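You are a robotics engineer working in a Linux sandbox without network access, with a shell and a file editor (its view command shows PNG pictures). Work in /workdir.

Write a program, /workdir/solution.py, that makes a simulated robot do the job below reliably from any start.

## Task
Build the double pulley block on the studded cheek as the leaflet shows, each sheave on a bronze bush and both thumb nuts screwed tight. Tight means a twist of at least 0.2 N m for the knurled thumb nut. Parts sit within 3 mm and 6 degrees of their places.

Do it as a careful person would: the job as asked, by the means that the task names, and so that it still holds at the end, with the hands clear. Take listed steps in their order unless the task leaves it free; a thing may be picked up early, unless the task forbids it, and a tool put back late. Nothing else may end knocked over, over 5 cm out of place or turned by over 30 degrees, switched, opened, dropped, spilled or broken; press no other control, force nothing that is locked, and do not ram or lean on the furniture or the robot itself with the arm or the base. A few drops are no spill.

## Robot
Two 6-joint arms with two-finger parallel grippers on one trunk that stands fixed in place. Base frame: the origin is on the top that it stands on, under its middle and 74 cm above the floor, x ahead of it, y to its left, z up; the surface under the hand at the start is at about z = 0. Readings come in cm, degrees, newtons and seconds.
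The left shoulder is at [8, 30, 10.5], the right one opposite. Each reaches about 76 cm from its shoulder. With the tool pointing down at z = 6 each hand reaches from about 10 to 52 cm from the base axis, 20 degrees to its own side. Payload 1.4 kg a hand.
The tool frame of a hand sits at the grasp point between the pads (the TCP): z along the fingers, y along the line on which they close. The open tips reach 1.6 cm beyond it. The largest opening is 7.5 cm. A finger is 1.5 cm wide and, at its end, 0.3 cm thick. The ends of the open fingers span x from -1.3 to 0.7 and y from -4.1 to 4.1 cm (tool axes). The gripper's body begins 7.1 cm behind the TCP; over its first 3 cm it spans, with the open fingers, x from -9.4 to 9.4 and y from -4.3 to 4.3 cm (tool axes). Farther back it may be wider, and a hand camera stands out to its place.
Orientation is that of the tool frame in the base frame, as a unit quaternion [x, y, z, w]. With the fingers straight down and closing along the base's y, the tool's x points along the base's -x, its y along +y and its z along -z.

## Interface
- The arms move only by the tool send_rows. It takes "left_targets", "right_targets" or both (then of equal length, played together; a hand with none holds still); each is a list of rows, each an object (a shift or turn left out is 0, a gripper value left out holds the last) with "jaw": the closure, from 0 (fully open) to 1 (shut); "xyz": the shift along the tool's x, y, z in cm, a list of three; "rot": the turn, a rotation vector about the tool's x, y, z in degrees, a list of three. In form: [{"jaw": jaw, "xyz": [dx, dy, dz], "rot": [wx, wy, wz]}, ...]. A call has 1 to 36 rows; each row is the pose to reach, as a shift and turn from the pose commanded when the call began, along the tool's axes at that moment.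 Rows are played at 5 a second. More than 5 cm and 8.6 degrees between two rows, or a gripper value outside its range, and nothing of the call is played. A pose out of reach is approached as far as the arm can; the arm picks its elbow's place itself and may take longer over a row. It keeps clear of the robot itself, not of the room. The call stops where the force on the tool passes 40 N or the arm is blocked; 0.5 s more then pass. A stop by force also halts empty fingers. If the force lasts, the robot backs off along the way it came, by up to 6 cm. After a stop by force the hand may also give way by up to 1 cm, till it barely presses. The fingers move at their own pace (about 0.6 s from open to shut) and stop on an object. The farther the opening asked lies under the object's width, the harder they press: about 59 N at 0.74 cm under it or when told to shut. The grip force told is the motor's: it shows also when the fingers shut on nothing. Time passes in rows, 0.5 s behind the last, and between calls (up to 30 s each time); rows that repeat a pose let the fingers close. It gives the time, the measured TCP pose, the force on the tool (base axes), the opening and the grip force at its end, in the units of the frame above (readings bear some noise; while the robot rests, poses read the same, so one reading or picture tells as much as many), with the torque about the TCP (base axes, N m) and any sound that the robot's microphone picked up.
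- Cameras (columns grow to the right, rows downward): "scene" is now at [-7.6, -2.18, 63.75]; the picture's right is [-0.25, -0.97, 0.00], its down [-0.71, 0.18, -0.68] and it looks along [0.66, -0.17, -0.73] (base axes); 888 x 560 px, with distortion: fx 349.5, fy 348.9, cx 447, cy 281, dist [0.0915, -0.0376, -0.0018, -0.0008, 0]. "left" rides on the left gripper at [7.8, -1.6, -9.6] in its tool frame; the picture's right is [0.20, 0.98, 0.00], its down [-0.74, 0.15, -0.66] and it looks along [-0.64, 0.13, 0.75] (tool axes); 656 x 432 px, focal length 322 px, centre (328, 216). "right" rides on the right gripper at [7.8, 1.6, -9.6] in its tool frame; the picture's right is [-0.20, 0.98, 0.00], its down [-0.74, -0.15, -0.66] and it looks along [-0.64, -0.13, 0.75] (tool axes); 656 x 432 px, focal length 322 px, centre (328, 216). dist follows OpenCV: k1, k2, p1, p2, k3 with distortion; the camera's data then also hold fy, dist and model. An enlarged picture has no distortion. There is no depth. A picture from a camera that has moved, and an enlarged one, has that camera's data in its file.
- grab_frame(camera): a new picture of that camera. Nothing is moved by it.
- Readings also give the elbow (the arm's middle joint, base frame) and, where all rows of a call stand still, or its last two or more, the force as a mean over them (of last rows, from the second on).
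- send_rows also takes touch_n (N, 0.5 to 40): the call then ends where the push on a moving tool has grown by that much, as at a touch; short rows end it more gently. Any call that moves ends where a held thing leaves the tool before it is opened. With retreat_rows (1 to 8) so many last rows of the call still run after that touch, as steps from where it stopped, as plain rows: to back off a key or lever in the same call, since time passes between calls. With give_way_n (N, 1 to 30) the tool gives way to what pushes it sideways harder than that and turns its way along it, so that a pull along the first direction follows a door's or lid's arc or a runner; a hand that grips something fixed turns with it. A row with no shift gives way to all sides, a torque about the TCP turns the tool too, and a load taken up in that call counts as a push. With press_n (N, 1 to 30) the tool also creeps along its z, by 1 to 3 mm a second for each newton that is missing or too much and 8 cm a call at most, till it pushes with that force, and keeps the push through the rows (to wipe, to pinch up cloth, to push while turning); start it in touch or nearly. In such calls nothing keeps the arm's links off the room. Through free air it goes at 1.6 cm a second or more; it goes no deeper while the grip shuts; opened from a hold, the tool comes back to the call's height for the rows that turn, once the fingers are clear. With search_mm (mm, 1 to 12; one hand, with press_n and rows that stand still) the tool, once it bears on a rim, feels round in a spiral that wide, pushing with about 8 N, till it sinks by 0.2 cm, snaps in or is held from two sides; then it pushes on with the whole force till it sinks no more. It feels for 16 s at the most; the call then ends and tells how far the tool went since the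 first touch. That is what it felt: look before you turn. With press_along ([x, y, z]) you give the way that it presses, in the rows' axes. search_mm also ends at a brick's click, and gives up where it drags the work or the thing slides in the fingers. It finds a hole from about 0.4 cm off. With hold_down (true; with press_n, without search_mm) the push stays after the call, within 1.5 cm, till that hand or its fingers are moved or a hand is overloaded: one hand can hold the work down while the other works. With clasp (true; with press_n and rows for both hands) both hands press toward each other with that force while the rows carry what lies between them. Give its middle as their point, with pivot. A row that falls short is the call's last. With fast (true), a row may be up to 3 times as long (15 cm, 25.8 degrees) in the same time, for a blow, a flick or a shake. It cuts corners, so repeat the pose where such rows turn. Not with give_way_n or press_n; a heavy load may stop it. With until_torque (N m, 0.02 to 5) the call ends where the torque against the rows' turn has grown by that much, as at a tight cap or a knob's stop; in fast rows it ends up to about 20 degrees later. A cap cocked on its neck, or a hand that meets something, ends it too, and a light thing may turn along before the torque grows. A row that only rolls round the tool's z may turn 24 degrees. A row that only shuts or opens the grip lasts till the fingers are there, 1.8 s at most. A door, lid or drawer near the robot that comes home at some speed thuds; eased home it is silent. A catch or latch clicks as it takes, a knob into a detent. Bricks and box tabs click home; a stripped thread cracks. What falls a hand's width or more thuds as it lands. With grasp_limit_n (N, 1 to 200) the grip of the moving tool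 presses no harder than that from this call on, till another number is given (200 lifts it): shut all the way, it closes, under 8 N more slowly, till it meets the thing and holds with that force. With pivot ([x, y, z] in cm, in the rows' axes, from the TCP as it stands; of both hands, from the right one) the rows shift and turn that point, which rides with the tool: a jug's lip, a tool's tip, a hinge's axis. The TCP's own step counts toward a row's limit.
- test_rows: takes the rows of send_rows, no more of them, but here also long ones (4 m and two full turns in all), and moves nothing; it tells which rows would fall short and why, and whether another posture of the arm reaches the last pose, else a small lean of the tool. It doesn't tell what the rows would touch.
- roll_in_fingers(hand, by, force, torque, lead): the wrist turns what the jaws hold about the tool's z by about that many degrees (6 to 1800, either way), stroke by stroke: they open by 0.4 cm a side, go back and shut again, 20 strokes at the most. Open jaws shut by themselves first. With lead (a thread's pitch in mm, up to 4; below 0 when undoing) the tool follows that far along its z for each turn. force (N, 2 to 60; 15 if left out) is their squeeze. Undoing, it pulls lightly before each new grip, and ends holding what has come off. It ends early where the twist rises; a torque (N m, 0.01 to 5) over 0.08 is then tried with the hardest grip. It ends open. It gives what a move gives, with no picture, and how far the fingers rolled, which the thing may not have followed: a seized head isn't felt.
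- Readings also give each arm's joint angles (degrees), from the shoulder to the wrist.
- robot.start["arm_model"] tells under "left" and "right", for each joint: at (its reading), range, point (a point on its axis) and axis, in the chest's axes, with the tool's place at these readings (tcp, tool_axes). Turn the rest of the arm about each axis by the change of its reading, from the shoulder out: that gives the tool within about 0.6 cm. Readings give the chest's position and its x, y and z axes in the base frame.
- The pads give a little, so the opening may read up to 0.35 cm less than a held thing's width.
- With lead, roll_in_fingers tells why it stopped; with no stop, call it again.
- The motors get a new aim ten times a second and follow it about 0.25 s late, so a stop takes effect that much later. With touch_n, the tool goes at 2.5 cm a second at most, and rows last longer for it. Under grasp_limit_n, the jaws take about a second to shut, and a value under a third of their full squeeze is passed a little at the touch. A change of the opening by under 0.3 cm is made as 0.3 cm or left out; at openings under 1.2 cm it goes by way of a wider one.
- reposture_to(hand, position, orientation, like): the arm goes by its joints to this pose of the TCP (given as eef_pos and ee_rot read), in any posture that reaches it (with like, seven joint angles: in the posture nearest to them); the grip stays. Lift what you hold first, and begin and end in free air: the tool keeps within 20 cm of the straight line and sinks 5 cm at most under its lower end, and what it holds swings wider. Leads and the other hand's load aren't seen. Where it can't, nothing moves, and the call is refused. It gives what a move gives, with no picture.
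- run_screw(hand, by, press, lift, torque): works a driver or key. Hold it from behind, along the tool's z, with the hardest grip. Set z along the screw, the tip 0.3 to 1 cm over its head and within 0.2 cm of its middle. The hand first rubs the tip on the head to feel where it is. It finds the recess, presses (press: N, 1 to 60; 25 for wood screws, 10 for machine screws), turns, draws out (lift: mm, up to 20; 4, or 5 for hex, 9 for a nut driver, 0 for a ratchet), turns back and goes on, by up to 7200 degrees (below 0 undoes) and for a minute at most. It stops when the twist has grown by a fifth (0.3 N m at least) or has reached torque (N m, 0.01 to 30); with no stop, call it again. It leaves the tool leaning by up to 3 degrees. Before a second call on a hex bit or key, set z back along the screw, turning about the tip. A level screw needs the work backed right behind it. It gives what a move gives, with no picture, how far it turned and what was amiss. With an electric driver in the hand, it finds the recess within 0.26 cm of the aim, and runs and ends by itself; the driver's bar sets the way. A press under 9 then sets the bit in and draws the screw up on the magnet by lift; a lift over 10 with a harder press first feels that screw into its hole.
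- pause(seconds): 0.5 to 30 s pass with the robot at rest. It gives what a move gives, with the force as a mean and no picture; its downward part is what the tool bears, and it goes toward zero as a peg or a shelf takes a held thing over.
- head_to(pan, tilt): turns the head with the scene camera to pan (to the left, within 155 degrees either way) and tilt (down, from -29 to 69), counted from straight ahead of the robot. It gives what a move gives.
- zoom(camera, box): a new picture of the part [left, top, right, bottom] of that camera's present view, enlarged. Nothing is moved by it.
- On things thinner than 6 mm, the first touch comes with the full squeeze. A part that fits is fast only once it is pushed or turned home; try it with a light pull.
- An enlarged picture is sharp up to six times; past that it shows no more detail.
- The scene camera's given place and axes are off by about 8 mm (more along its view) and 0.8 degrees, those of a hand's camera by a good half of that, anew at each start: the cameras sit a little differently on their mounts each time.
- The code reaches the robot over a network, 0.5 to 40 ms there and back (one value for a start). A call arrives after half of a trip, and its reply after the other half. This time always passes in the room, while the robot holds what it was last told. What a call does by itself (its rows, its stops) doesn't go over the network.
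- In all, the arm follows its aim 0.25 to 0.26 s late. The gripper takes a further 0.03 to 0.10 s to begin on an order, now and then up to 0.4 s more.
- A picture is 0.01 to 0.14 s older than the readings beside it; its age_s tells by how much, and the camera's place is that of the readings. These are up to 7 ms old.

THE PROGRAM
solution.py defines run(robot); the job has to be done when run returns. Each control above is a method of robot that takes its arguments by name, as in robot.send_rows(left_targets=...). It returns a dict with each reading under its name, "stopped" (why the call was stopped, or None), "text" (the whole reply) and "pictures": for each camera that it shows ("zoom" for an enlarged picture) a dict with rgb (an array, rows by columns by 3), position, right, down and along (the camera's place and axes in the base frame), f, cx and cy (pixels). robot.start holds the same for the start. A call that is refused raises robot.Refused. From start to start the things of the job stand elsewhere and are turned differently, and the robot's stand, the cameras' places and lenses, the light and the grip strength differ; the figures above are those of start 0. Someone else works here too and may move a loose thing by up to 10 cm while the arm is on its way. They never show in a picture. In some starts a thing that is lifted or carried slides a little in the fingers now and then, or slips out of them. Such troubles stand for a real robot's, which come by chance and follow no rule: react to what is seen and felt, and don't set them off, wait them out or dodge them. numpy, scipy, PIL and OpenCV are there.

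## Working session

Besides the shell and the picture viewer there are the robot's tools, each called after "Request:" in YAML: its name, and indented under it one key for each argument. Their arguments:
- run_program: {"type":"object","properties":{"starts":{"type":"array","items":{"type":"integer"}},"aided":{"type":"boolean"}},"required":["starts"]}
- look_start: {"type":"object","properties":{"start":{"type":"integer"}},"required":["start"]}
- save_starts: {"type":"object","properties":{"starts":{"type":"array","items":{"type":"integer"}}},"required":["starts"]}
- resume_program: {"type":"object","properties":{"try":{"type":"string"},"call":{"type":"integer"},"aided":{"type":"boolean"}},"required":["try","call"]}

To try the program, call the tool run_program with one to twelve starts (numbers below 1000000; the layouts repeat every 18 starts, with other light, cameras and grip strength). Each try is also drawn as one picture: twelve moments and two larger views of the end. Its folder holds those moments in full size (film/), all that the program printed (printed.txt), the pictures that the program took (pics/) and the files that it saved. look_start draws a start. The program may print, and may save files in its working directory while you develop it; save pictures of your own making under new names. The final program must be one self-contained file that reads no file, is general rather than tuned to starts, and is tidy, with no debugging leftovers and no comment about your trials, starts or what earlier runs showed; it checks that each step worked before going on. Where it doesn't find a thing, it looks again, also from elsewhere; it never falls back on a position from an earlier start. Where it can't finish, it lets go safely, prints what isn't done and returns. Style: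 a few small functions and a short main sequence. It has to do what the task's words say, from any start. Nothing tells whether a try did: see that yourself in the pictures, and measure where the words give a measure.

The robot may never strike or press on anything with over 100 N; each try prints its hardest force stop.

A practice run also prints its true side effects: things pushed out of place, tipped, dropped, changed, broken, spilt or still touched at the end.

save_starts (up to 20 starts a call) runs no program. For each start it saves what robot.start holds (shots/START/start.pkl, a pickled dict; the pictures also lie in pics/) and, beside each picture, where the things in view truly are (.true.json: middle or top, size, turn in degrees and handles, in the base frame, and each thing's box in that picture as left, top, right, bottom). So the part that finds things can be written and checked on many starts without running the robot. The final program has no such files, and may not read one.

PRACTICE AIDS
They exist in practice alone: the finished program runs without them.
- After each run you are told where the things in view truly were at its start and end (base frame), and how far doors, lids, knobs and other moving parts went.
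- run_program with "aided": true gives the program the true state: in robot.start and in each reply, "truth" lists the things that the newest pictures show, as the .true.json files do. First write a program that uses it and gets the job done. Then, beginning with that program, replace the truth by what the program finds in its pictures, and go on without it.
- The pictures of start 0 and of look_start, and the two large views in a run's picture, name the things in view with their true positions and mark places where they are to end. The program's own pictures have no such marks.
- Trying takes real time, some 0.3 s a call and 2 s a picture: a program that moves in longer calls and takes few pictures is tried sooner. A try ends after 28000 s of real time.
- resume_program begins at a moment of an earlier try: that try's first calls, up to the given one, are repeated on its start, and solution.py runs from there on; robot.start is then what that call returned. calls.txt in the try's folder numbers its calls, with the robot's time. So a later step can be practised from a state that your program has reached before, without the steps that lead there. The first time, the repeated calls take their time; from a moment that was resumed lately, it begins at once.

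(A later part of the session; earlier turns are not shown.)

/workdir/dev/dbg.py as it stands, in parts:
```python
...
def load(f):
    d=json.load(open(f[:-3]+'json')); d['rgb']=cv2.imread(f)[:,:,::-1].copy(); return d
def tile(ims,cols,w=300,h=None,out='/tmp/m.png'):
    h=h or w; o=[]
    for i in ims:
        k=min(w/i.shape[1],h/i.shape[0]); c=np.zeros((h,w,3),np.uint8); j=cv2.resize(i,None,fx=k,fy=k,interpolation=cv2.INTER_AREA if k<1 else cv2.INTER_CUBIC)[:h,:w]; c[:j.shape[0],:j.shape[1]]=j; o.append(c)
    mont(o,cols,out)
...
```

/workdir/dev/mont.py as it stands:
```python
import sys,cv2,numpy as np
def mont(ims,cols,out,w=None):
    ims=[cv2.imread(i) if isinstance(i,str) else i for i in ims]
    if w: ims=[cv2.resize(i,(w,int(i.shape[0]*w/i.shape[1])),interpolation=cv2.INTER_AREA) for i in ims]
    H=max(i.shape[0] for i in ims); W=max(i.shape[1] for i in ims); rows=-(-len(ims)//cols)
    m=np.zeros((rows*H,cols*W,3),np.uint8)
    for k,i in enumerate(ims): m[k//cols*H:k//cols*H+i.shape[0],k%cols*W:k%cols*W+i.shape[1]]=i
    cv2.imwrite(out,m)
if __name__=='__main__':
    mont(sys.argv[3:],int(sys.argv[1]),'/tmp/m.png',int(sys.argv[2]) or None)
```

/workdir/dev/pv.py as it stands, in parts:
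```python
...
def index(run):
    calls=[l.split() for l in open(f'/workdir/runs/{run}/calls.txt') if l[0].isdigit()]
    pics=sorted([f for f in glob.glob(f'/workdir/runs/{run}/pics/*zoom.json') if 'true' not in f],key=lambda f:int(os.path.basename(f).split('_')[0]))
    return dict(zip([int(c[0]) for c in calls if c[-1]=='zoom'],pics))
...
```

```bash
cd /workdir; cat dev/src/70_job.py
```

```text
# ---------------------------------------------------------------- handling the parts

def choose_grasp(bench, thing, seat):
    """The hand and the grasp that serve both for picking the thing up and for putting it on its seat."""
    solids = bench.solids(thing)
    options = pick_options(bench.hands.values(), thing.resting_on(thing.level), solids)
    luck = np.random.default_rng(bench.setbacks).uniform(0, bench.setbacks, len(options))
    for index in np.argsort(luck + [cost for cost, _, _ in options])[:60]:
        _, hand, local = options[index]
        if thing.toppled or seat_option(hand, thing.kind, inv(local), seat, solids) is not None:
            return hand, local
    bench.doubt(thing)
    raise Trouble(f"there is no way to grip the {thing.kind}")


def pick(bench, thing, seat):
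    """Picks the thing up in a way that suits the seat, and gives the hand that holds it."""
    for _ in range(4):
        hand, local = choose_grasp(bench, thing, seat)
        travel(bench, hand, hover_for(thing, thing.pose @ local), approach_opening(thing.kind))
        drift = sight(bench, hand, thing, 3 + 0.5 * bench.setbacks)
        bench.correct(thing, drift)
        if thing.kind == "nut" and wrong_way_up(hand, thing):
            thing.pose = turned_over("nut", thing.pose)
        elif norm(drift) < 0.7:
            break
    hand.settle(hover_for(thing, thing.pose @ local), 0.15)
    sight(bench, hand, thing)
    grasp = thing.pose @ local
    hand.move(shift(z=0.3) @ grasp, pace=1.0)
    hand.settle(grasp, 0.08)
    if thing.kind == "washer" and thing.pose[2, 3] < 1.2 and not thing.toppled:
        hand.move(shift(z=-0.45) @ grasp, touching=True)
    held = inv(hand.pose) @ thing.pose
    if held[2, 2] > 0 and thing.kind != "nut":
        held = turned_over(thing.kind, held)
    hand.set_opening(0)
    hand.load, hand.held = thing, shift(y=-(held @ shift(z=height_of(thing.kind) / 2))[1, 3]) @ held
    hand.move(shift(z=1.4) @ grasp, pace=0.7)
    hand.settle(hover_for(thing, grasp), 0.3)
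    return hand


def let_go(hand):
    """Opens the fingers a little and lifts them straight up, clear of the studs."""
    if hand.load:
        thing, hand.load = hand.load, None
        thing.pose = hand.pose @ hand.held
        hand.set_opening(gripped_width(thing.kind) + 0.8)
    hand.lift(STUD_TOP + 1.4)


def set_down(bench, hand, spot):
    """Puts the load down on the bench."""
    down, bench.pending = spot @ inv(hand.held), None
    travel(bench, hand, shift(z=3) @ down)
    hand.settle(shift(z=0.5) @ down, 0.2)
    hand.move(shift(z=-0.5) @ down, pace=0.4, touching=True)
    if difference(down, hand.pose)[2] > 1:
        raise Trouble(f"the {hand.load.kind} did not get down to the bench")
    let_go(hand)


def put_away(bench, hand):
    """Puts a plate back where it was, and any other load on a free piece of the bench: upright, or else on its side."""
    thing = hand.load
    if thing.kind in PLATES:
        return set_down(bench, hand, thing.pose)
    set_down(bench, hand, free_spot(hand, thing.kind, hand.held, bench.solids(thing)))
    stands = tilt_of(thing.pose) < np.degrees(np.arctan2(gripped_width(thing.kind), height_of(thing.kind)))
    lying = on_its_side(thing.kind, yaw_of(thing.pose @ turn("y", -90)))
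    thing.pose, thing.level = shift(*thing.middle[:2]) @ (np.eye(4) if stands else lying), 0.0


def move_cheek(bench):
    """Brings the cheek to a free place that both arms reach."""
    block = bench.block
    spot = work_spot(block, bench.solids(block))
    if spot is not block.pose:
        hand = bench.holder or pick(bench, block, spot)
        check_hold(hand)
        set_down(bench, hand, spot @ turn("z", seat_option(hand, "cheek", hand.held, spot, bench.solids(block)) or 0))
        sight(bench, hand, block, 1.0)


def thread_on(bench, hand, seat):
    """Lowers the load over the tip of its stud, axle or bush, and on to its seat."""
    kind, block = hand.load.kind, bench.block
    entry = {"bush": AXLE_TOP, "sheave": seat[2, 3] + height_of("bush")}.get(kind, STUD_TOP) - seat[2, 3]

    def aim(height):
        return block.pose @ shift(z=height) @ seat @ inv(hand.held)

    hand.settle(viewing_pose(hand.side, kind, aim(STUD_TOP + 0.5 - seat[2, 3])), 0.2)
    for _ in range(4):
        hand.settle(viewing_pose(hand.side, kind, aim(entry + 0.4)), 0.15)
        check_hold(hand)
        sight(bench, hand, block, 0.5)
        hand.move(aim(entry + 0.5), pace=1.0)
        for _ in range(5):
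            hand.settle(aim(entry + 0.35), 0.06)
            glance(bench, hand)
            if norm(difference(hand.pose, aim(entry + 0.35))[:2]) < 0.1:
                break
        low = aim(entry - 0.9)
        for radius in (0, 0.15, 0.25):
            wiggle = [shift(x, y) @ low for x, y, _ in circle(radius, 0)[::2] if radius]
            hand.move(*wiggle, low, pace=0.4, touching=True)
            if difference(aim(entry), hand.pose)[2] < -0.5:
                rest = aim(resting_height(hand.held))
                for _ in range(3):
                    if difference(rest, hand.pose)[2] > 0.15 and kind != "nut":
                        hand.aim = hand.reading
                        hand.move(rest, pace=0.8)
                return
        hand.settle(aim(entry + 0.7), 0.2)
    raise Trouble(f"the {kind} does not go on")


def put_on(bench, hand, seat):
    """Carries the load to the block and leaves it on its seat."""
    thing, block = hand.load, bench.block
    check_hold(hand)
    yaw = seat_option(hand, thing.kind, hand.held, block.pose @ seat, bench.solids(thing))
    if yaw is None:
        raise Trouble(f"there is no way to put the {thing.kind} on")
    seat = seat @ turn("z", yaw)
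    over = block.pose @ shift(z=STUD_TOP + 0.5 - seat[2, 3]) @ seat @ inv(hand.held)
    travel(bench, hand, viewing_pose(hand.side, thing.kind, over))
    sight(bench, hand, block, 2.5)
    bench.pending = Thing(thing.kind, seat)
    thread_on(bench, hand, seat)
    let_go(hand)
    bench.things.remove(thing)


def confirm(bench, hand):
    """Counts the pending part as part of the block, if the hand's camera sees it on its seat."""
    part = bench.pending
    bench.block.parts.append(part)
    try:
        height = check_seat(bench, hand, part)
    except Trouble:
        bench.block.parts.remove(part)
        raise
    bench.pending = None
    if part.kind == "nut":
        part.pose[2, 3] = height


def add_part(bench, kind, seat):
    """Fetches a part and puts it on its seat, unless an earlier attempt has left it there."""
    block, hand = bench.block, bench.holder
    if bench.pending and not hand:
        looker = list(bench.hands.values())[bench.setbacks % 2]
        try:
            visit(bench, looker, block, bench.setbacks)
            return confirm(bench, looker)
        except Trouble:
            if sum(thing.kind == kind for thing in bench.things + block.parts) < COUNTS[kind]:
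                raise
    if not bench.all(kind):
        raise Trouble(f"no {kind} is to be seen")
    thing = hand.load if hand else min(bench.all(kind), key=lambda thing: apart(thing.pose, block.pose))
    hand = hand or pick(bench, thing, block.pose @ seat)
    for _ in range(4):
        if thing.toppled:
            put_away(bench, hand)
            hand = pick(bench, thing, block.pose @ seat)
    put_on(bench, hand, seat)
    confirm(bench, hand)


# ---------------------------------------------------------------- screwing the nuts tight

def steady(bench, hand, fork):
    """Sets the fingers astride a nut, in a pose given in the block's frame, so that the block cannot turn."""
    block = bench.block
    travel(bench, hand, shift(z=3) @ block.pose @ fork, NUT_OPENING)
    sight(bench, hand, block, 1.5)
    hand.settle(shift(z=2.5) @ block.pose @ fork, 0.15)
    hand.move(block.pose @ fork, pace=1.0)
    hand.settle(block.pose @ fork, 0.15)
    hand.set_opening(FORK_OPENING)


def stroke(hand, nut, home, rolls):
    """Grips the nut, turns it through the rolls while keeping it near home, and lets go.

    Gives the angle, and whether the twist ended the stroke.
    """
    back = shift(*np.clip(home - nut[:2, 3], -0.4, 0.4))
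    grips = [nut_grip(hand, back @ nut, roll) for roll in np.linspace(rolls[0], rolls[-1], (rolls[0] - rolls[-1]) // 7)]
    first = nut_grip(hand, nut, rolls[0])
    hand.settle(shift(z=difference(first, hand.pose)[2]) @ first, 0.3)
    hand.settle(first, 0.15)
    hand.set_opening(0)
    if abs(hand.opening - gripped_width("nut")) > 0.6:
        raise Trouble("the nut is not in the fingers")
    before = hand.joints[5]
    stopped = hand.move(*grips[1:], touching=True, until_torque=TWIST)["stopped"]
    angle, twisted = abs(hand.joints[5] - before), "torque" in (stopped or "") and hand.opening > 2
    hand.set_opening(NUT_OPENING)
    hand.move(*grips[int(angle / 7.5) // 2 * 2::-2], fast=True)
    return angle, twisted


def tighten(bench, at_hook):
    """Screws a nut down and tight with one hand while the other steadies the block."""
    block = bench.block
    hook = next(part for part in block.parts if part.kind == "hook plate")
    nut, other = sorted(block.parts[-2:], key=lambda nut: nut.pose[0, 3] * hook.pose[0, 0], reverse=at_hook)
    seat = block.pose @ shift(nut.pose[0, 3], 0, NUT_SEAT)
    hand, rolls, helper, fork = screwing_plan(bench.hands.values(), seat, block.pose @ other.pose, bench.solids())
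    steady(bench, helper, inv(block.pose) @ fork)
    drive(bench, hand, shift(z=2.5) @ nut_grip(hand, block.pose @ nut.pose, rolls[0]), NUT_OPENING)
    sight(bench, hand, block, 1.5)
    home, turned, stops = (block.pose @ nut.pose)[:2, 3], 0, 0
    while stops < 2:
        if turned > 3600:
            raise Trouble("the nut does not come tight")
        angle, stopped = stroke(hand, block.pose @ nut.pose, home, rolls)
        sight(bench, hand, block, 1.5)
        nut.pose[2, 3] = max(nut.pose[2, 3] - PITCH * angle / 360, NUT_SEAT)
        turned, stops = turned + max(angle, 30), (stops + 1) * stopped
    hand.lift(STUD_TOP + 1.4)
    nut.pose[2, 3] = check_seat(bench, hand, nut)
    if nut.pose[2, 3] > NUT_SEAT + 0.2:
        raise Trouble("the nut has stuck above its seat")
    nut.pose[2, 3] = NUT_SEAT
    clear_hands(bench, put_back=False)


# ---------------------------------------------------------------- the job

STACK = [("bush", 0, 0.8), ("sheave", 0, 0.8), ("spacer", 1, 0.8), ("spacer", -1, 0.8), ("hook plate", 0, 2.6),
         ("bush", 0, 3.4), ("sheave", 0, 3.4), ("spacer", 1, 3.4), ("spacer", -1, 3.4), ("top cheek", 0, 5.2),
         ("washer", 1, 6.0), ("washer", -1, 6.0), ("nut", 1, 7.0), ("nut", -1, 7.0)]
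STEPS = [("finding the cheek", functools.partial(survey, needed=["cheek"])), ("placing the cheek", move_cheek),
         ("measuring the cheek", calibrate), ("finding the parts", survey)]
STEPS += [(f"putting on a {kind}", functools.partial(add_part, kind=kind, seat=shift(stud * STUD_X, 0, height)))
          for kind, stud, height in STACK]
STEPS += [("tightening a nut", functools.partial(tighten, at_hook=at_hook)) for at_hook in (False, True)]


def make_room(bench):
    """Turns the head to the bench, and draws the arms in and swings them aside."""
    bench.robot.head_to(pan=bench.robot.start["head pan, tilt"][0], tilt=54)
    for hand in bench.hands.values():
        corners = [hand.joints, PARKED[hand.side] * [0, 1, 1, 1, 1, 1], PARKED[hand.side]]
        postures = [joints for a, b in zip(corners, corners[1:]) for joints in np.linspace(a, b, 6)[1:]]
        hand.move(*map(hand.tool_pose, postures))


def clear_hands(bench, put_back):
    """Lifts the hands off the work and parks them. A load is kept or put back on the bench."""
    for hand in sorted(bench.hands.values(), key=lambda hand: hand.pose[2, 2]):
        if not hand.load and hand.opening < NUT_OPENING - 0.3:
            hand.set_opening(hand.opening + 1.2)
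        hand.lift(STUD_TOP + 1.4)
        if hand.load and put_back:
            put_away(bench, hand)
        park(bench, hand)


def attempt(bench, step):
    """Tries the step until it works; after each setback it looks over the bench anew."""
    for bench.setbacks in range(6):
        try:
            if bench.setbacks:
                clear_hands(bench, put_back=bench.setbacks % 2 == 0)
                survey(bench)
            step(bench)
            return True
        except Exception as trouble:
            print("Setback:", trouble)
    return False


def run(robot):
    bench = Bench(robot)
    with contextlib.suppress(Trouble):
        make_room(bench)
    undone = [name for name, _ in itertools.dropwhile(lambda step: attempt(bench, step[1]), STEPS)]
    with contextlib.suppress(Trouble, robot.Refused):
        clear_hands(bench, put_back=True)
    print("Not done: " + ", ".join(undone) if undone else "The block is built and both nuts are tight.")
```

```bash
cd /workdir; for s in 1009; do echo == $s; cat runs/040_start$s/calls.txt | cut -c1-220 | head -50; ls runs/040_start$s runs/040_start$s/pics | head -80; done; cat dev/sol_dev.py | head -150
```

```text
== 1009
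1 1.4 s head_to
2 5.9 s send_rows
3 10.5 s send_rows
4 10.5 s grab_frame
5 10.5 s zoom
6 13.6 s zoom
7 13.7 s zoom
8 13.7 s zoom
9 13.7 s zoom
10 13.8 s zoom
11 13.8 s zoom
12 13.8 s zoom
13 13.9 s zoom
14 13.9 s zoom
15 14.0 s zoom
16 14.0 s zoom
17 14.1 s zoom
18 14.1 s zoom
19 14.1 s zoom
20 14.2 s zoom
21 14.2 s zoom
22 14.3 s zoom
23 14.3 s zoom
24 14.3 s zoom
25 14.4 s zoom
26 14.5 s zoom
27 14.5 s zoom
28 14.5 s zoom
29 14.6 s zoom
30 52.3 s send_rows
31 53.8 s send_rows
32 53.9 s zoom
33 56.8 s send_rows
34 56.8 s zoom
35 60.8 s send_rows
36 60.8 s zoom
37 65.2 s send_rows
38 65.2 s zoom
39 69.5 s send_rows
40 69.5 s zoom
runs/040_start1009:
calls.txt
film
film.png
pics
printed.txt
solution.py

runs/040_start1009/pics:
000_left.json
000_left.png
000_right.json
000_right.png
000_scene.json
000_scene.png
005_scene.json
005_scene.png
006_zoom.json
006_zoom.png
007_zoom.json
007_zoom.png
008_zoom.json
008_zoom.png
009_zoom.json
009_zoom.png
010_zoom.json
010_zoom.png
011_zoom.json
011_zoom.png
012_zoom.json
012_zoom.png
013_zoom.json
013_zoom.png
014_zoom.json
014_zoom.png
015_zoom.json
015_zoom.png
016_zoom.json
016_zoom.png
017_zoom.json
017_zoom.png
018_zoom.json
018_zoom.png
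019_zoom.json
019_zoom.png
020_zoom.json
020_zoom.png
021_zoom.json
021_zoom.png
022_zoom.json
022_zoom.png
023_zoom.json
023_zoom.png
024_zoom.json
024_zoom.png
025_zoom.json
025_zoom.png
026_zoom.json
026_zoom.png
027_zoom.json
027_zoom.png
028_zoom.json
028_zoom.png
029_zoom.json
029_zoom.png
030_zoom.json
030_zoom.png
034_zoom.json
034_zoom.png
036_zoom.json
036_zoom.png
039_zoom.json
039_zoom.png
041_zoom.json
041_zoom.png
044_zoom.json
044_zoom.png
import sys; sys.path.insert(0,'/workdir/dev')
from harness import *
def run(robot): full(robot)
```

View /workdir/runs/040_start1009/film.png

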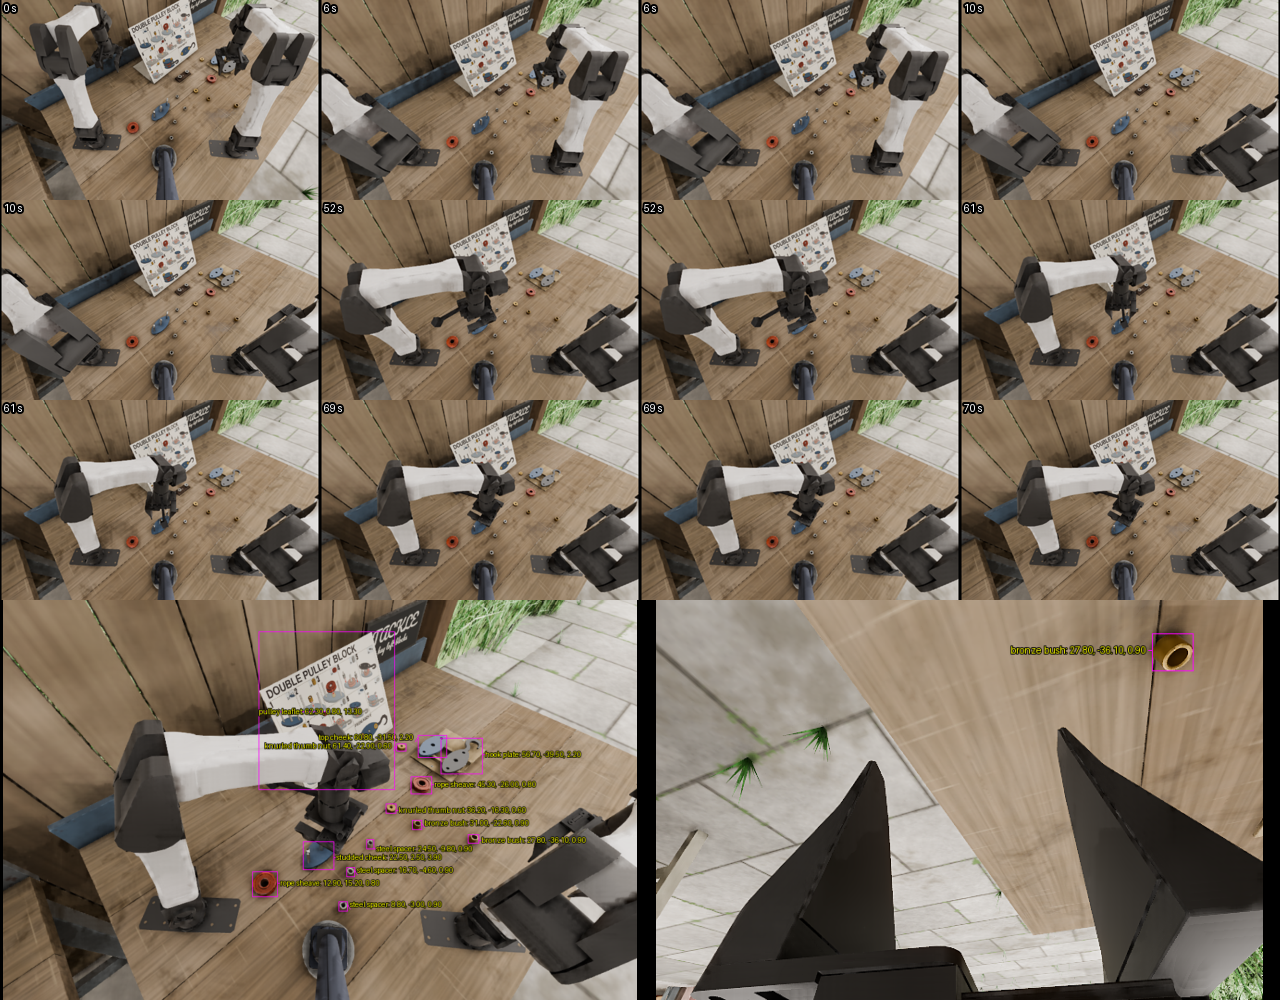

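```bash
cd /workdir; cat dev/harness.py; cat dev/sol_r.py
```

```text
"""dev harness: logs to log.txt, saves overlays, checkpoints"""
import os; os.environ['OMP_NUM_THREADS']='1'; os.environ['OPENBLAS_NUM_THREADS']='1'
import sys; sys.path.insert(0,'/workdir/dev')
import lib, dbg, re, traceback, inspect
from dbg import *
cv2.setNumThreads(1)
class S: n=0; t=0.; t0=time.time(); truth={}; k=0; last=None; q=0; r=None
RUN='runs' in os.getcwd()
LOG=open('log.txt','w',buffering=1) if RUN else sys.stdout
def log(*a): print('[%d %.0f]'%(S.n,S.t),*a,file=LOG)
class Rob:
    def __init__(s,r): s.r=r; s.start=r.start; s.Refused=r.Refused
    def __getattr__(s,name):
        f=getattr(s.r,name)
        def call(**k):
            r=f(**k); S.n+=1; S.t=r.get('time',S.t); S.last=r
            if name=='send_rows': S.r=r
            if r.get('stopped'): log('STOPPED',name,r['stopped'][:150])
            for l in r['text'].split('\n'):
                if re.search('sound|heard|click|thud|crack',l): log('SOUND',l[:150])
                if re.search('short|reach|blocked',l) and name=='send_rows': log('SHORT',l[:330])
            return r
        return call
def caller(n=2): return sys._getframe(n).f_code.co_name
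def truth_near(kind,P):
    tr=[t for t in (S.last or {}).get('truth',[]) if NAMES.get(t['name'])==kind]
    return min((true_pose(t) for t in tr),key=lambda T:apart(T,P),default=None)
def rel(hand,thing):
    if not hand.load or thing.kind!='cheek' or hand.load is thing: return ''
    L=hand.pose@hand.held; tb=truth_near('cheek',thing.pose); 
    tr=[true_pose(t) for t in (S.last or {}).get('truth',[]) if NAMES.get(t['name'])==hand.load.kind]
    if tb is None or not tr: return ''
    tl=max(tr,key=lambda T:T[2,3])
    if (tb[:3,0]@thing.pose[:3,0])<0: tb=tb@turn('z',180)
    B=shift(*thing.pose[:3,3])@turn('z',yaw_of(thing.pose))
    e=(inv(tb)@tl)[:3,3]-(inv(B)@L)[:3,3]
    e=hand.pose[:3,:3].T@B[:3,:3]@e
    dy=((yaw_of(inv(tb)@tl)-yaw_of(inv(B)@L))+90)%180-90
    return 'REL %s %s %.2f %.2f %.2f%s'%(hand.side[0],hand.load.kind.replace(' ','_'),*e,' yaw %.1f'%dy if hand.load.kind in PLATES else '')
def patch():
    fit0=lib.fit
    def fit(view,shape,pose,spread,blockers=(),*a,**k):
        F,q=fit0(view,shape,pose,spread,blockers,*a,**k); best=getattr(view,'best',-1)
        if q>best and RUN and len(blockers):
            view.best=q; S.q=q
            try:
                im=overlay(view,moved(shape,F),blockers,crop=False,text='%d q%.2f'%(S.n,q)); cv2.imwrite('d%04d.jpg'%S.n,im,[1,80])
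            except Exception as e: pass
        return F,q
    lib.fit=fit
    sight0=lib.sight
    def sight(bench,hand,thing,*a,**k):
        P=thing.pose; S.q=0
        try: return sight0(bench,hand,thing,*a,**k)
        finally:
            tr=truth_near(thing.kind,thing.pose)
            log(' see',hand.side[0],thing.kind,'q%.2f'%S.q,difference(P,thing.pose),'z%.2f tilt%.1f'%(thing.pose[2,3],tilt_of(thing.pose)),'' if tr is None else 'true%s'%(tr[:2,3]-thing.pose[:2,3]),rel(hand,thing))
    lib.sight=sight
    gl0=lib.glance
    def glance(bench,hand):
        P=bench.block.pose; S.q=0; gl0(bench,hand); L=inv(bench.block.pose)@hand.pose@hand.held
        log(' glance q%.2f'%S.q,difference(P,bench.block.pose)[:2],'off',L[:3,3],rel(hand,bench.block))
    lib.glance=glance
    hold0=lib.check_hold
    def check_hold(hand,*a,**k):
        P=hand.held; S.q=0
        try: return hold0(hand,*a,**k)
        finally: log(' hold',hand.load.kind,'q%.2f'%S.q,difference(P,hand.held),'op',hand.opening)
    lib.check_hold=check_hold
    seat0=lib.check_seat
    def check_seat(bench,hand,part):
        h=-1
        try: h=seat0(bench,hand,part); return h
        finally: log(' seat',part.kind,'q%.2f'%S.q,'dz %.2f'%(h-part.pose[2,3]))
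    lib.check_seat=check_seat
    f0=lib.Hand.move
    def move(self,*poses,**k):
        try: return f0(self,*poses,**k)
        finally:
            r=S.r; log('   mv',self.side[0],len(poses),self.pose[:3,3],'miss',difference(poses[-1],self.pose),'F',r[self.side+'_ft_force'],'Mz',r[self.side+'_moment'][2],'op',self.opening,caller(2) if caller(2) not in('set_opening',) else caller(3))
    lib.Hand.move=move
    g0=lib.choose_grasp
    def choose_grasp(bench,thing,seat):
        h,G=g0(bench,thing,seat); log(' grasp',thing.kind,h.side,thing.pose[:3,3],'tilt%.0f lean%.0f'%(tilt_of(thing.pose),180-tilt_of(G))); return h,G
    lib.choose_grasp=choose_grasp
    p0=lib.screwing_plan
    def screwing_plan(*a):
        h,rolls,hl,F=p0(*a); log(' plan',h.side,rolls[0],rolls[-1],'lean%.0f'%(180-tilt_of(F)),hl.joints_for(F).round()); return h,rolls,hl,F
    lib.screwing_plan=screwing_plan
    st0=lib.stroke
    def stroke(*a):
        o=st0(*a); log(' stroke %.0f'%o[0],o[1:], 'z%.2f'%a[1][2,3],'from home',a[1][:2,3]-a[2]); return o
    lib.stroke=stroke
    so0=lib.sort_out
    def sort_out(bench,finds,th,wanted):
        T=so0(bench,finds,th,wanted)
        def merit(t): return max([f[0] for f in finds if f[1]==t.kind and apart(f[2],t.pose)<2],default=0)
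        txt=(' '.join('%s(%.0f,%.0f,%.1f%s)%.0f'%(t.kind[:2],*t.pose[:3,3],' T%.0f'%tilt_of(t.pose) if tilt_of(t.pose)>8 else '',100*merit(t)) for t in T[1:]))
        if txt!=getattr(S,'sort',''): log(' SORT',txt)
        S.sort=txt; return T
    lib.sort_out=sort_out
    a0=lib.attempt
    def attempt(bench,step):
        i=[s[1] for s in lib.STEPS].index(step); checkpoint(bench,str(i)); log('STEP',i,lib.STEPS[i][0]); return a0(bench,step)
    lib.attempt=attempt
    def pr(*a):
        if a[0]=='Setback:':
            tb=traceback.extract_tb(a[1].__traceback__); log('SETBACK',*([] if isinstance(a[1],Trouble) else ['Error',type(a[1]),tb[-1]]),a[1],'<',' '.join(f.name for f in tb if 'lib' in f.filename))
        else: log('PRINT',*a)
        print('[%d]'%S.n,*a)
    lib.print=pr
def checkpoint(bench,tag):
    r=bench.robot; bench.robot=None
    for h in bench.hands.values(): h.robot=None
    pickle.dump((bench,S.n),open('cp_%s.pkl'%tag,'wb')); bench.robot=r
    for h in bench.hands.values(): h.robot=r
    log('CHECKPOINT',tag,'real %.0f cpu %.0f'%(time.time()-S.t0,time.process_time()),*[h.offsets.round(1) for h in bench.hands.values()],(bench.hands['left'].base-BASES['left'])[:2].round(1))
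def restore(f,robot):
    bench,S.n=pickle.load(open(f,'rb')); bench.robot=robot
    for h in bench.hands.values(): h.robot=robot
    return bench
def go_on(B,first,last=99):
    try:
        for name,step in lib.STEPS[first:last]:
            if not lib.attempt(B,step): break
        checkpoint(B,'end'); lib.clear_hands(B,True)
    except Exception: log(traceback.format_exc()); print('failed',traceback.format_exc()[-300:])
def full(robot):
    patch()
    try: lib.run(Rob(robot))
    except Exception: log(traceback.format_exc()); print('failed',traceback.format_exc()[-300:])
def start_no(): return int(re.search(r'start(\d+)',os.getcwd()).group(1))
import sys; sys.path.insert(0,'/workdir/dev')
from harness import *
def run(robot):
    patch(); robot=Rob(robot); B=restore('/workdir/runs/034_start115/cp_16.pkl',robot); S.n=635
    r=robot.pause(seconds=0.5)
    for h in B.hands.values(): h.note(r)
    B.things.remove(min(B.all('nut'),key=lambda t:t.pose[0,3])); B.block.parts.append(Thing('nut',shift(STUD_X,0,6.25)))
    B.block.parts[-1].pose[2,3]=6.25
    lib.attempt(B,lib.STEPS[17][1])
    hook=next(p for p in B.block.parts if p.kind=='hook plate')
    import functools
    s0=lib.stroke; n=[0]
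    def stroke(*a):
        n[0]+=1
        if n[0]>7: raise SystemExit
        return s0(*a)
    lib.stroke=stroke
    try: lib.tighten(B,at_hook=bool(hook.pose[0,0]>0))
    except SystemExit: pass
```

View /workdir/runs/040_start1000/film.png

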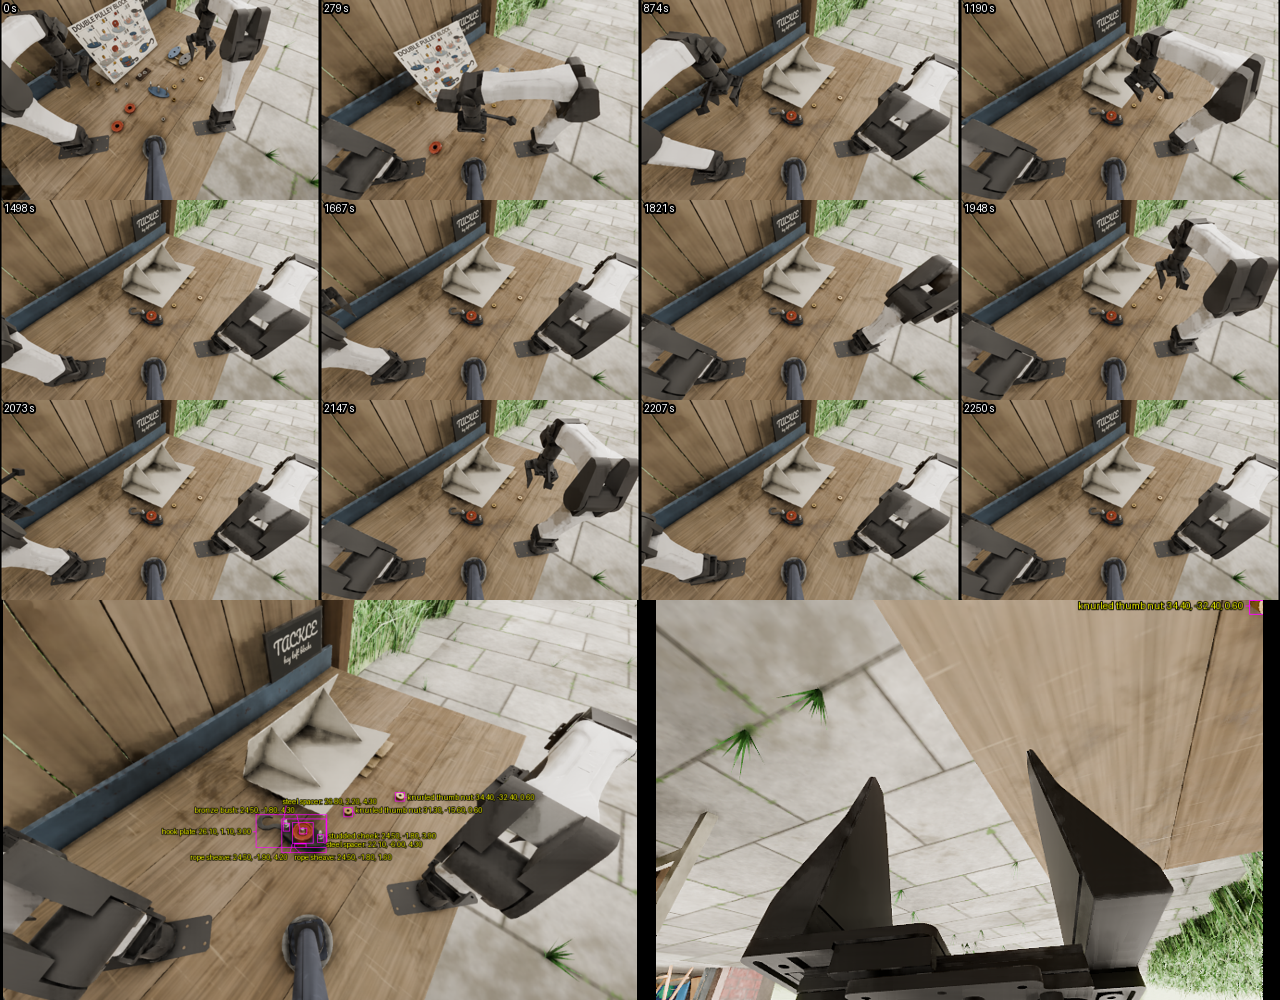

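View /workdir/runs/040_start1010/film.png

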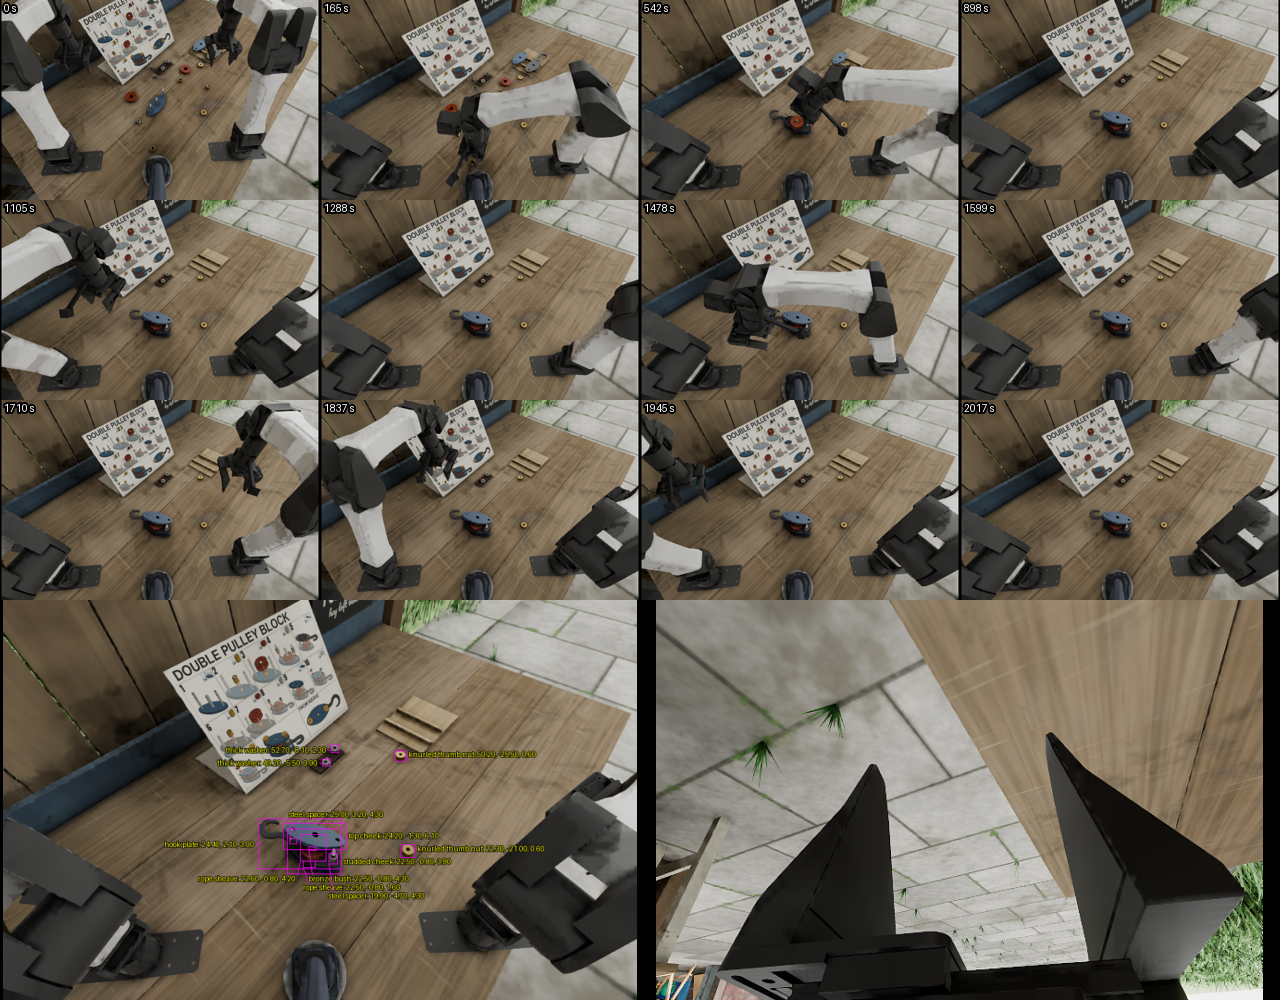

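```bash
cd /workdir; cat dev/pv.py; cat dev/t32.py; cat dev/tl.py; awk '{print $4}' runs/040_start1000/calls.txt | sort | uniq -c; grep -n grab_frame runs/040_start1000/calls.txt | head -12; ls runs/040_start1000/pics | grep scene.png | head; ls runs/040_start1000/film; ls runs/040_start1000
```

```text
from dbg import *
import glob,re,functools
@functools.lru_cache(None)
def index(run):
    calls=[l.split() for l in open(f'/workdir/runs/{run}/calls.txt') if l[0].isdigit()]
    pics=sorted([f for f in glob.glob(f'/workdir/runs/{run}/pics/*zoom.json') if 'true' not in f],key=lambda f:int(os.path.basename(f).split('_')[0]))
    return dict(zip([int(c[0]) for c in calls if c[-1]=='zoom'],pics))
def hand_view(run,call,h):
    """sets the hand's reading from the picture (approx) and gives the view"""
    p=load(index(run)[call][:-4]+'png')
    T=camera_pose(p)@inv(MOUNT[h.side]); h.reading=T
    return View(p,h.pose@h.mount)
def _m(pos,r,d,a): return make_pose(pos,Rotation.from_matrix(np.array([r,d,a]).T))
MOUNT={'left':_m([7.8,-1.6,-9.6],[.2,.98,0],[-.74,.15,-.66],[-.64,.13,.75]),'right':_m([7.8,1.6,-9.6],[-.2,.98,0],[-.74,-.15,-.66],[-.64,-.13,.75])}
# views that show a point: t32.py run x y [first last]
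from dbg import *
import glob
run=sys.argv[1]; P=np.array([float(sys.argv[2]),float(sys.argv[3]),.8]); ims=[]; seen=[]
for f in sorted(glob.glob(f'runs/{run}/pics/*.json'),key=lambda f:int(os.path.basename(f).split('_')[0])):
    if 'true' in f or 'zoom' not in f: continue
    d=json.load(open(f)); d['rgb']=np.zeros((560,888,3) if d['position'][2]>60 else (432,656,3),np.uint8)
    v=View(d,camera_pose(d)); uv=v.pixels(P)
    if not v.shows(P) or (P-v.eye)@v.pose[:3,2]<1 or min(uv.min(),(v.size-uv).min())<40: continue
    n=int(os.path.basename(f).split('_')[0])
    if seen and n-seen[-1][0]<25 and norm(seen[-1][1]-v.eye)<1: continue
    seen.append((n,v.eye)); im=cv2.imread(f[:-4]+'png'); r=int(float(os.environ.get('R',9))*v.scale(P)); u=uv.astype(int)
    im=cv2.copyMakeBorder(im,r,r,r,r,0)[u[1]:u[1]+2*r,u[0]:u[0]+2*r]; im=cv2.resize(im,(260,260))
    cv2.putText(im,'%d eye %.0f %.0f %.0f'%(n,*v.eye),(3,14),0,.45,(0,255,255),1); ims.append(im)
tile(ims[:int(os.environ.get("M",24))],6,260)
import sys; sys.path.insert(0,'/workdir/dev')
from dbg import *
ims=[]
for f in sys.argv[4:]:
    im=cv2.imread(f); k=im.shape[1]/int(sys.argv[2]); t=f.split('/')[-1][:-4]
    cv2.putText(im,t,(3,im.shape[0]-6),0,.4*k,(0,0,0),max(1,int(3*k))); cv2.putText(im,t,(3,im.shape[0]-6),0,.4*k,(0,255,255),max(1,int(k))); ims.append(im)
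tile(ims,int(sys.argv[1]),int(sys.argv[2]),int(sys.argv[3]))
     67 grab_frame
      1 head_to
    408 send_rows
   2294 zoom
4:4 9.5 s grab_frame
76:76 135.5 s grab_frame
444:444 654.3 s grab_frame
475:475 679.4 s grab_frame
510:510 708.5 s grab_frame
545:545 736.2 s grab_frame
582:582 762.8 s grab_frame
618:618 789.3 s grab_frame
653:653 814.5 s grab_frame
688:688 841.6 s grab_frame
726:726 874.3 s grab_frame
764:764 902.1 s grab_frame
000_scene.png
005_scene.png
089_scene.png
1014_scene.png
1051_scene.png
1090_scene.png
1127_scene.png
1163_scene.png
1199_scene.png
1237_scene.png
00_0s.png
01_279s.png
02_874s.png
03_1190s.png
04_1498s.png
05_1667s.png
06_1821s.png
07_1948s.png
08_2073s.png
09_2147s.png
10_2207s.png
11_2250s.png
calls.txt
film
film.png
pics
printed.txt
solution.py
```

```bash
cd /workdir; export PYTHONPATH=dev:$PYTHONPATH OMP_NUM_THREADS=1; cat > dev/t50.py <<'E'
# hand zooms between two calls: t50.py run a b [step]
from pv import *
run=sys.argv[1]; a,b=int(sys.argv[2]),int(sys.argv[3]); st=int(sys.argv[4]) if len(sys.argv)>4 else 1
I=index(run); ims=[]
for c in [c for c in I if a<=c<=b][::st]:
    d=json.load(open(I[c])); im=cv2.imread(I[c][:-4]+'png'); im=cv2.resize(im,(328,216))
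    t='%d %.0f %.0f %.0f'%(c,*d['position'])
    cv2.putText(im,t,(3,14),0,.45,(0,0,0),3); cv2.putText(im,t,(3,14),0,.45,(0,255,255),1); ims.append(im)
tile(ims,5,328,216)
E
python3 dev/t50.py 040_start1000 290 443 3
```

```text
(no output)
```

View /tmp/m.png

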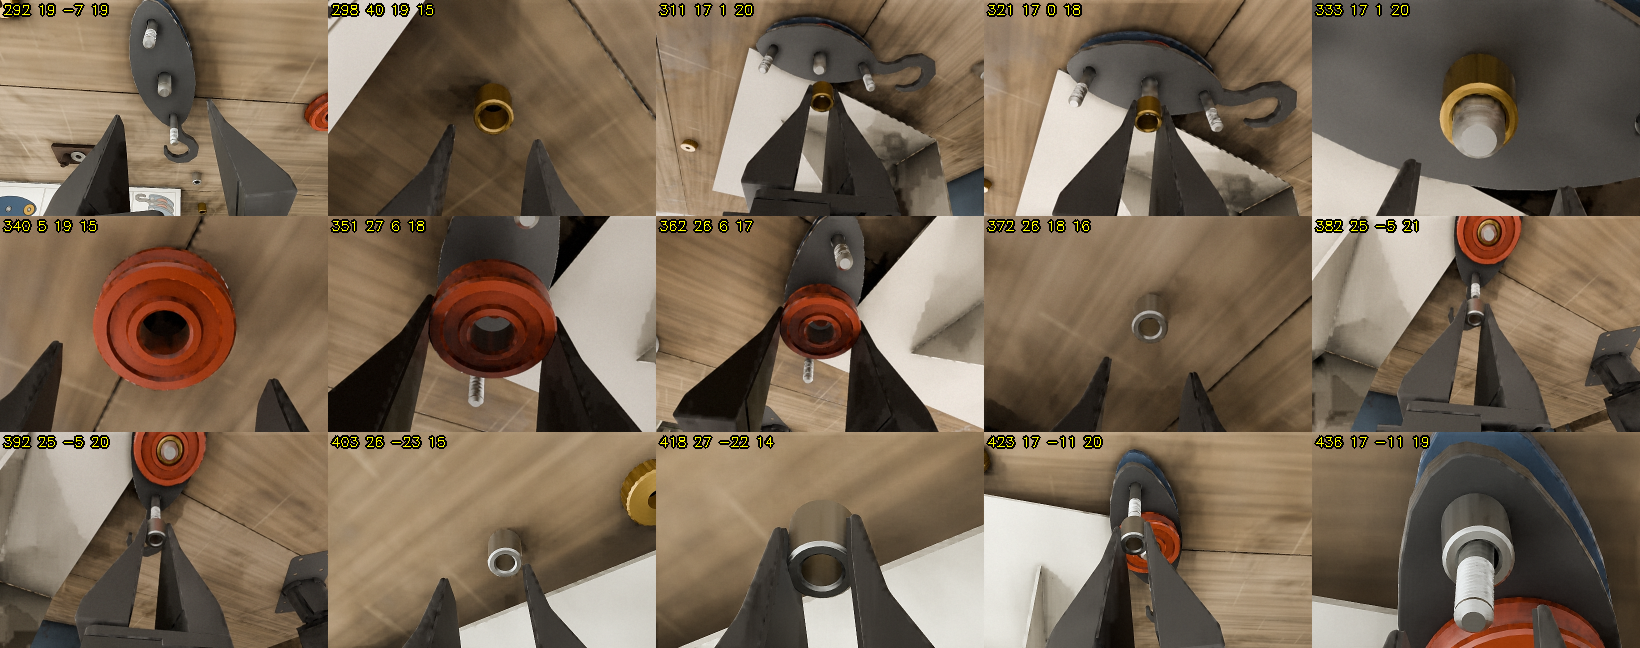

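```bash
cd /workdir; export PYTHONPATH=dev:$PYTHONPATH OMP_NUM_THREADS=1; sed -n 288,300p runs/040_start1000/calls.txt; cat dev/dbg.py; cat dev/t48.py; ls shots | tr '\n' ' '
```

```text
288 417.8 s send_rows
289 419.6 s send_rows
290 420.5 s send_rows
291 422.1 s send_rows
292 422.1 s zoom
293 423.9 s zoom
294 433.9 s send_rows
295 440.1 s send_rows
296 440.1 s zoom
297 443.2 s send_rows
298 443.2 s zoom
299 444.4 s send_rows
300 444.5 s zoom
import sys; sys.path.insert(0,'/workdir/dev')
import os, numpy as np, cv2, pickle, json, time
from lib import *
from mont import mont
np.set_printoptions(precision=2, suppress=True, linewidth=170)
NAMES={'studded cheek':'cheek','hook plate':'hook plate','top cheek':'top cheek','bronze bush':'bush','rope sheave':'sheave','steel spacer':'spacer','thick washer':'washer','knurled thumb nut':'nut','pulley leaflet':'leaflet'}
def true_pose(t):
    T=shift(t['centre'][0],t['centre'][1],t['foot_top_z'][0])@turn('z',t['yaw'])
    if 'hook' in t['name']: T=T@shift(-3.37)
    return T
def true_things(s):
    from lay import layout
    return [(NAMES[t['name']],true_pose(t),t) for t in layout(s%18)]
def overlay(view,solids,blockers=(),k=1,crop=True,text=None,im=None,col=(0,255,0)):
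    if im is None: im=cv2.resize(view.rgb[:,:,::-1],None,fx=k,fy=k,interpolation=cv2.INTER_CUBIC)
    P,_=outline(solids,view.eye,blockers); P=P[view.shows(P)]
    uv=(view.pixels(P)+.5)*k-.5
    for u in uv: cv2.circle(im,tuple(np.rint(u*16).astype(int).tolist()),13,col,-1,cv2.LINE_AA,4)
    if crop and len(uv):
        lo=np.maximum(uv.min(0)-25,0).astype(int); hi=(uv.max(0)+25).astype(int); im=im[lo[1]:hi[1],lo[0]:hi[0]].copy()
    if text: cv2.putText(im,text,(3,14),cv2.FONT_HERSHEY_SIMPLEX,.45,(0,0,0),3); cv2.putText(im,text,(3,14),cv2.FONT_HERSHEY_SIMPLEX,.45,(255,255,255),1)
    return im
def load(f):
    d=json.load(open(f[:-3]+'json')); d['rgb']=cv2.imread(f)[:,:,::-1].copy(); return d
def tile(ims,cols,w=300,h=None,out='/tmp/m.png'):
    h=h or w; o=[]
    for i in ims:
        k=min(w/i.shape[1],h/i.shape[0]); c=np.zeros((h,w,3),np.uint8); j=cv2.resize(i,None,fx=k,fy=k,interpolation=cv2.INTER_AREA if k<1 else cv2.INTER_CUBIC)[:h,:w]; c[:j.shape[0],:j.shape[1]]=j; o.append(c)
    mont(o,cols,out)
def fake_things(s,noise=0.):
    TH=true_things(s); rng=np.random.default_rng(s); out=[]
    if s%18==8 and sum(k=='washer' for k,_,_ in TH)==1:
        W=[t for k,t,_ in TH if k=='washer'][0]; L=[t for k,t,_ in TH if k=='leaflet'][0]
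        TH.append(('washer',shift(*(L[:3,0]*-4.6))@shift(0,0,-1.4)@W,{'tilt':44,'centre':[0,0,1.6]}))
    L=[t for k,t,_ in TH if k=='leaflet'][0]; W=sorted([t for k,t,_ in TH if k=='washer'],key=lambda t:-t[2,3])
    d=W[1][:3,3]-W[0][:3,3]; u=L[:3,0]*np.sign(d@L[:3,0]); S=shift(*(W[0][:3,3]+3*u)[:2])@turn('z',np.degrees(np.arctan2(u[1],u[0])))
    for k,T,t in TH:
        if k=='leaflet': T=T@shift(0,-9.65)
        if k=='washer' and t['tilt']>20: T=shift(T[0,3],T[1,3],1.6)@turn('z',yaw_of(S)+float(os.environ.get('WY',0)))@turn('y',-44)@shift(z=-.125)
        elif k=='washer': T[2,3]=2.2 if T[2,3]>2 else .8
        elif k in PLATES[1:]: T[2,3]=1.8
        else: T[2,3]=0
        out.append(Thing(k,T))
        if k=='hook plate': out.append(Thing('rack',shift(z=-1.8)@T))
    out.append(Thing('stand',S))
    e=rng.normal(0,noise,2)
    for t in out: t.pose=shift(*e)@t.pose
    return out+[Thing('pole',np.eye(4))]
STEPS=[('bush',0,.8),('sheave',0,.8),('spacer',1,.8),('spacer',-1,.8),('hook plate',0,2.6),('bush',0,3.4),('sheave',0,3.4),('spacer',1,3.4),('spacer',-1,3.4),('top cheek',0,5.2),('washer',1,6),('washer',-1,6),('nut',1,7),('nut',-1,7)]
# offline first survey on saved scene pictures vs truth
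from t46 import *
import re
class R:
    def __init__(s,run):
        s.idx=pv.index(run); s.k=iter(sorted(s.idx))
for run in sys.argv[1:]:
    s=int(run.split('start')[1]); n=int(re.search(r'\[(\d+) \d+\]  SORT',open(f'runs/{run}/log.txt').read()).group(1))
    B,_=pickle.load(open(f'runs/{run}/cp_0.pkl','rb')); idx=pv.index(run); p=load(idx[min(idx)][:-4]+'png')
    B.things.append(find_leaflet(B,View(p,camera_pose(p)))); V=scene_views(run,4,n)
    for _,_,v in V: v.pose=B.scene_error@v.pose
    lib.outlooks=lambda b,m: iter([V]); survey(B)
    TH=true_things(s); o=[]
    for t in B.things[2:]:
        if t.kind in('rack','stand'): continue
        o.append('%s%.1f'%(t.kind[:2],min(apart(t.pose,T) for k,T,_ in TH if k==t.kind)))
    print(run,'rise %.1f'%B.scene_error[2,3],len(o),*o,flush=True)
0 1 10 11 12 13 14 15 16 17 2 3 4 5 6 7 8 9 
```

Request:
save_starts:
  starts: [1000,1009,1010]

```text
shots/1000: start.pkl, pics/000_scene.true.json, pics/000_right.true.json, pics/000_left.true.json
shots/1009: start.pkl, pics/000_scene.true.json, pics/000_right.true.json, pics/000_left.true.json
shots/1010: start.pkl, pics/000_scene.true.json, pics/000_right.true.json, pics/000_left.true.json
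```

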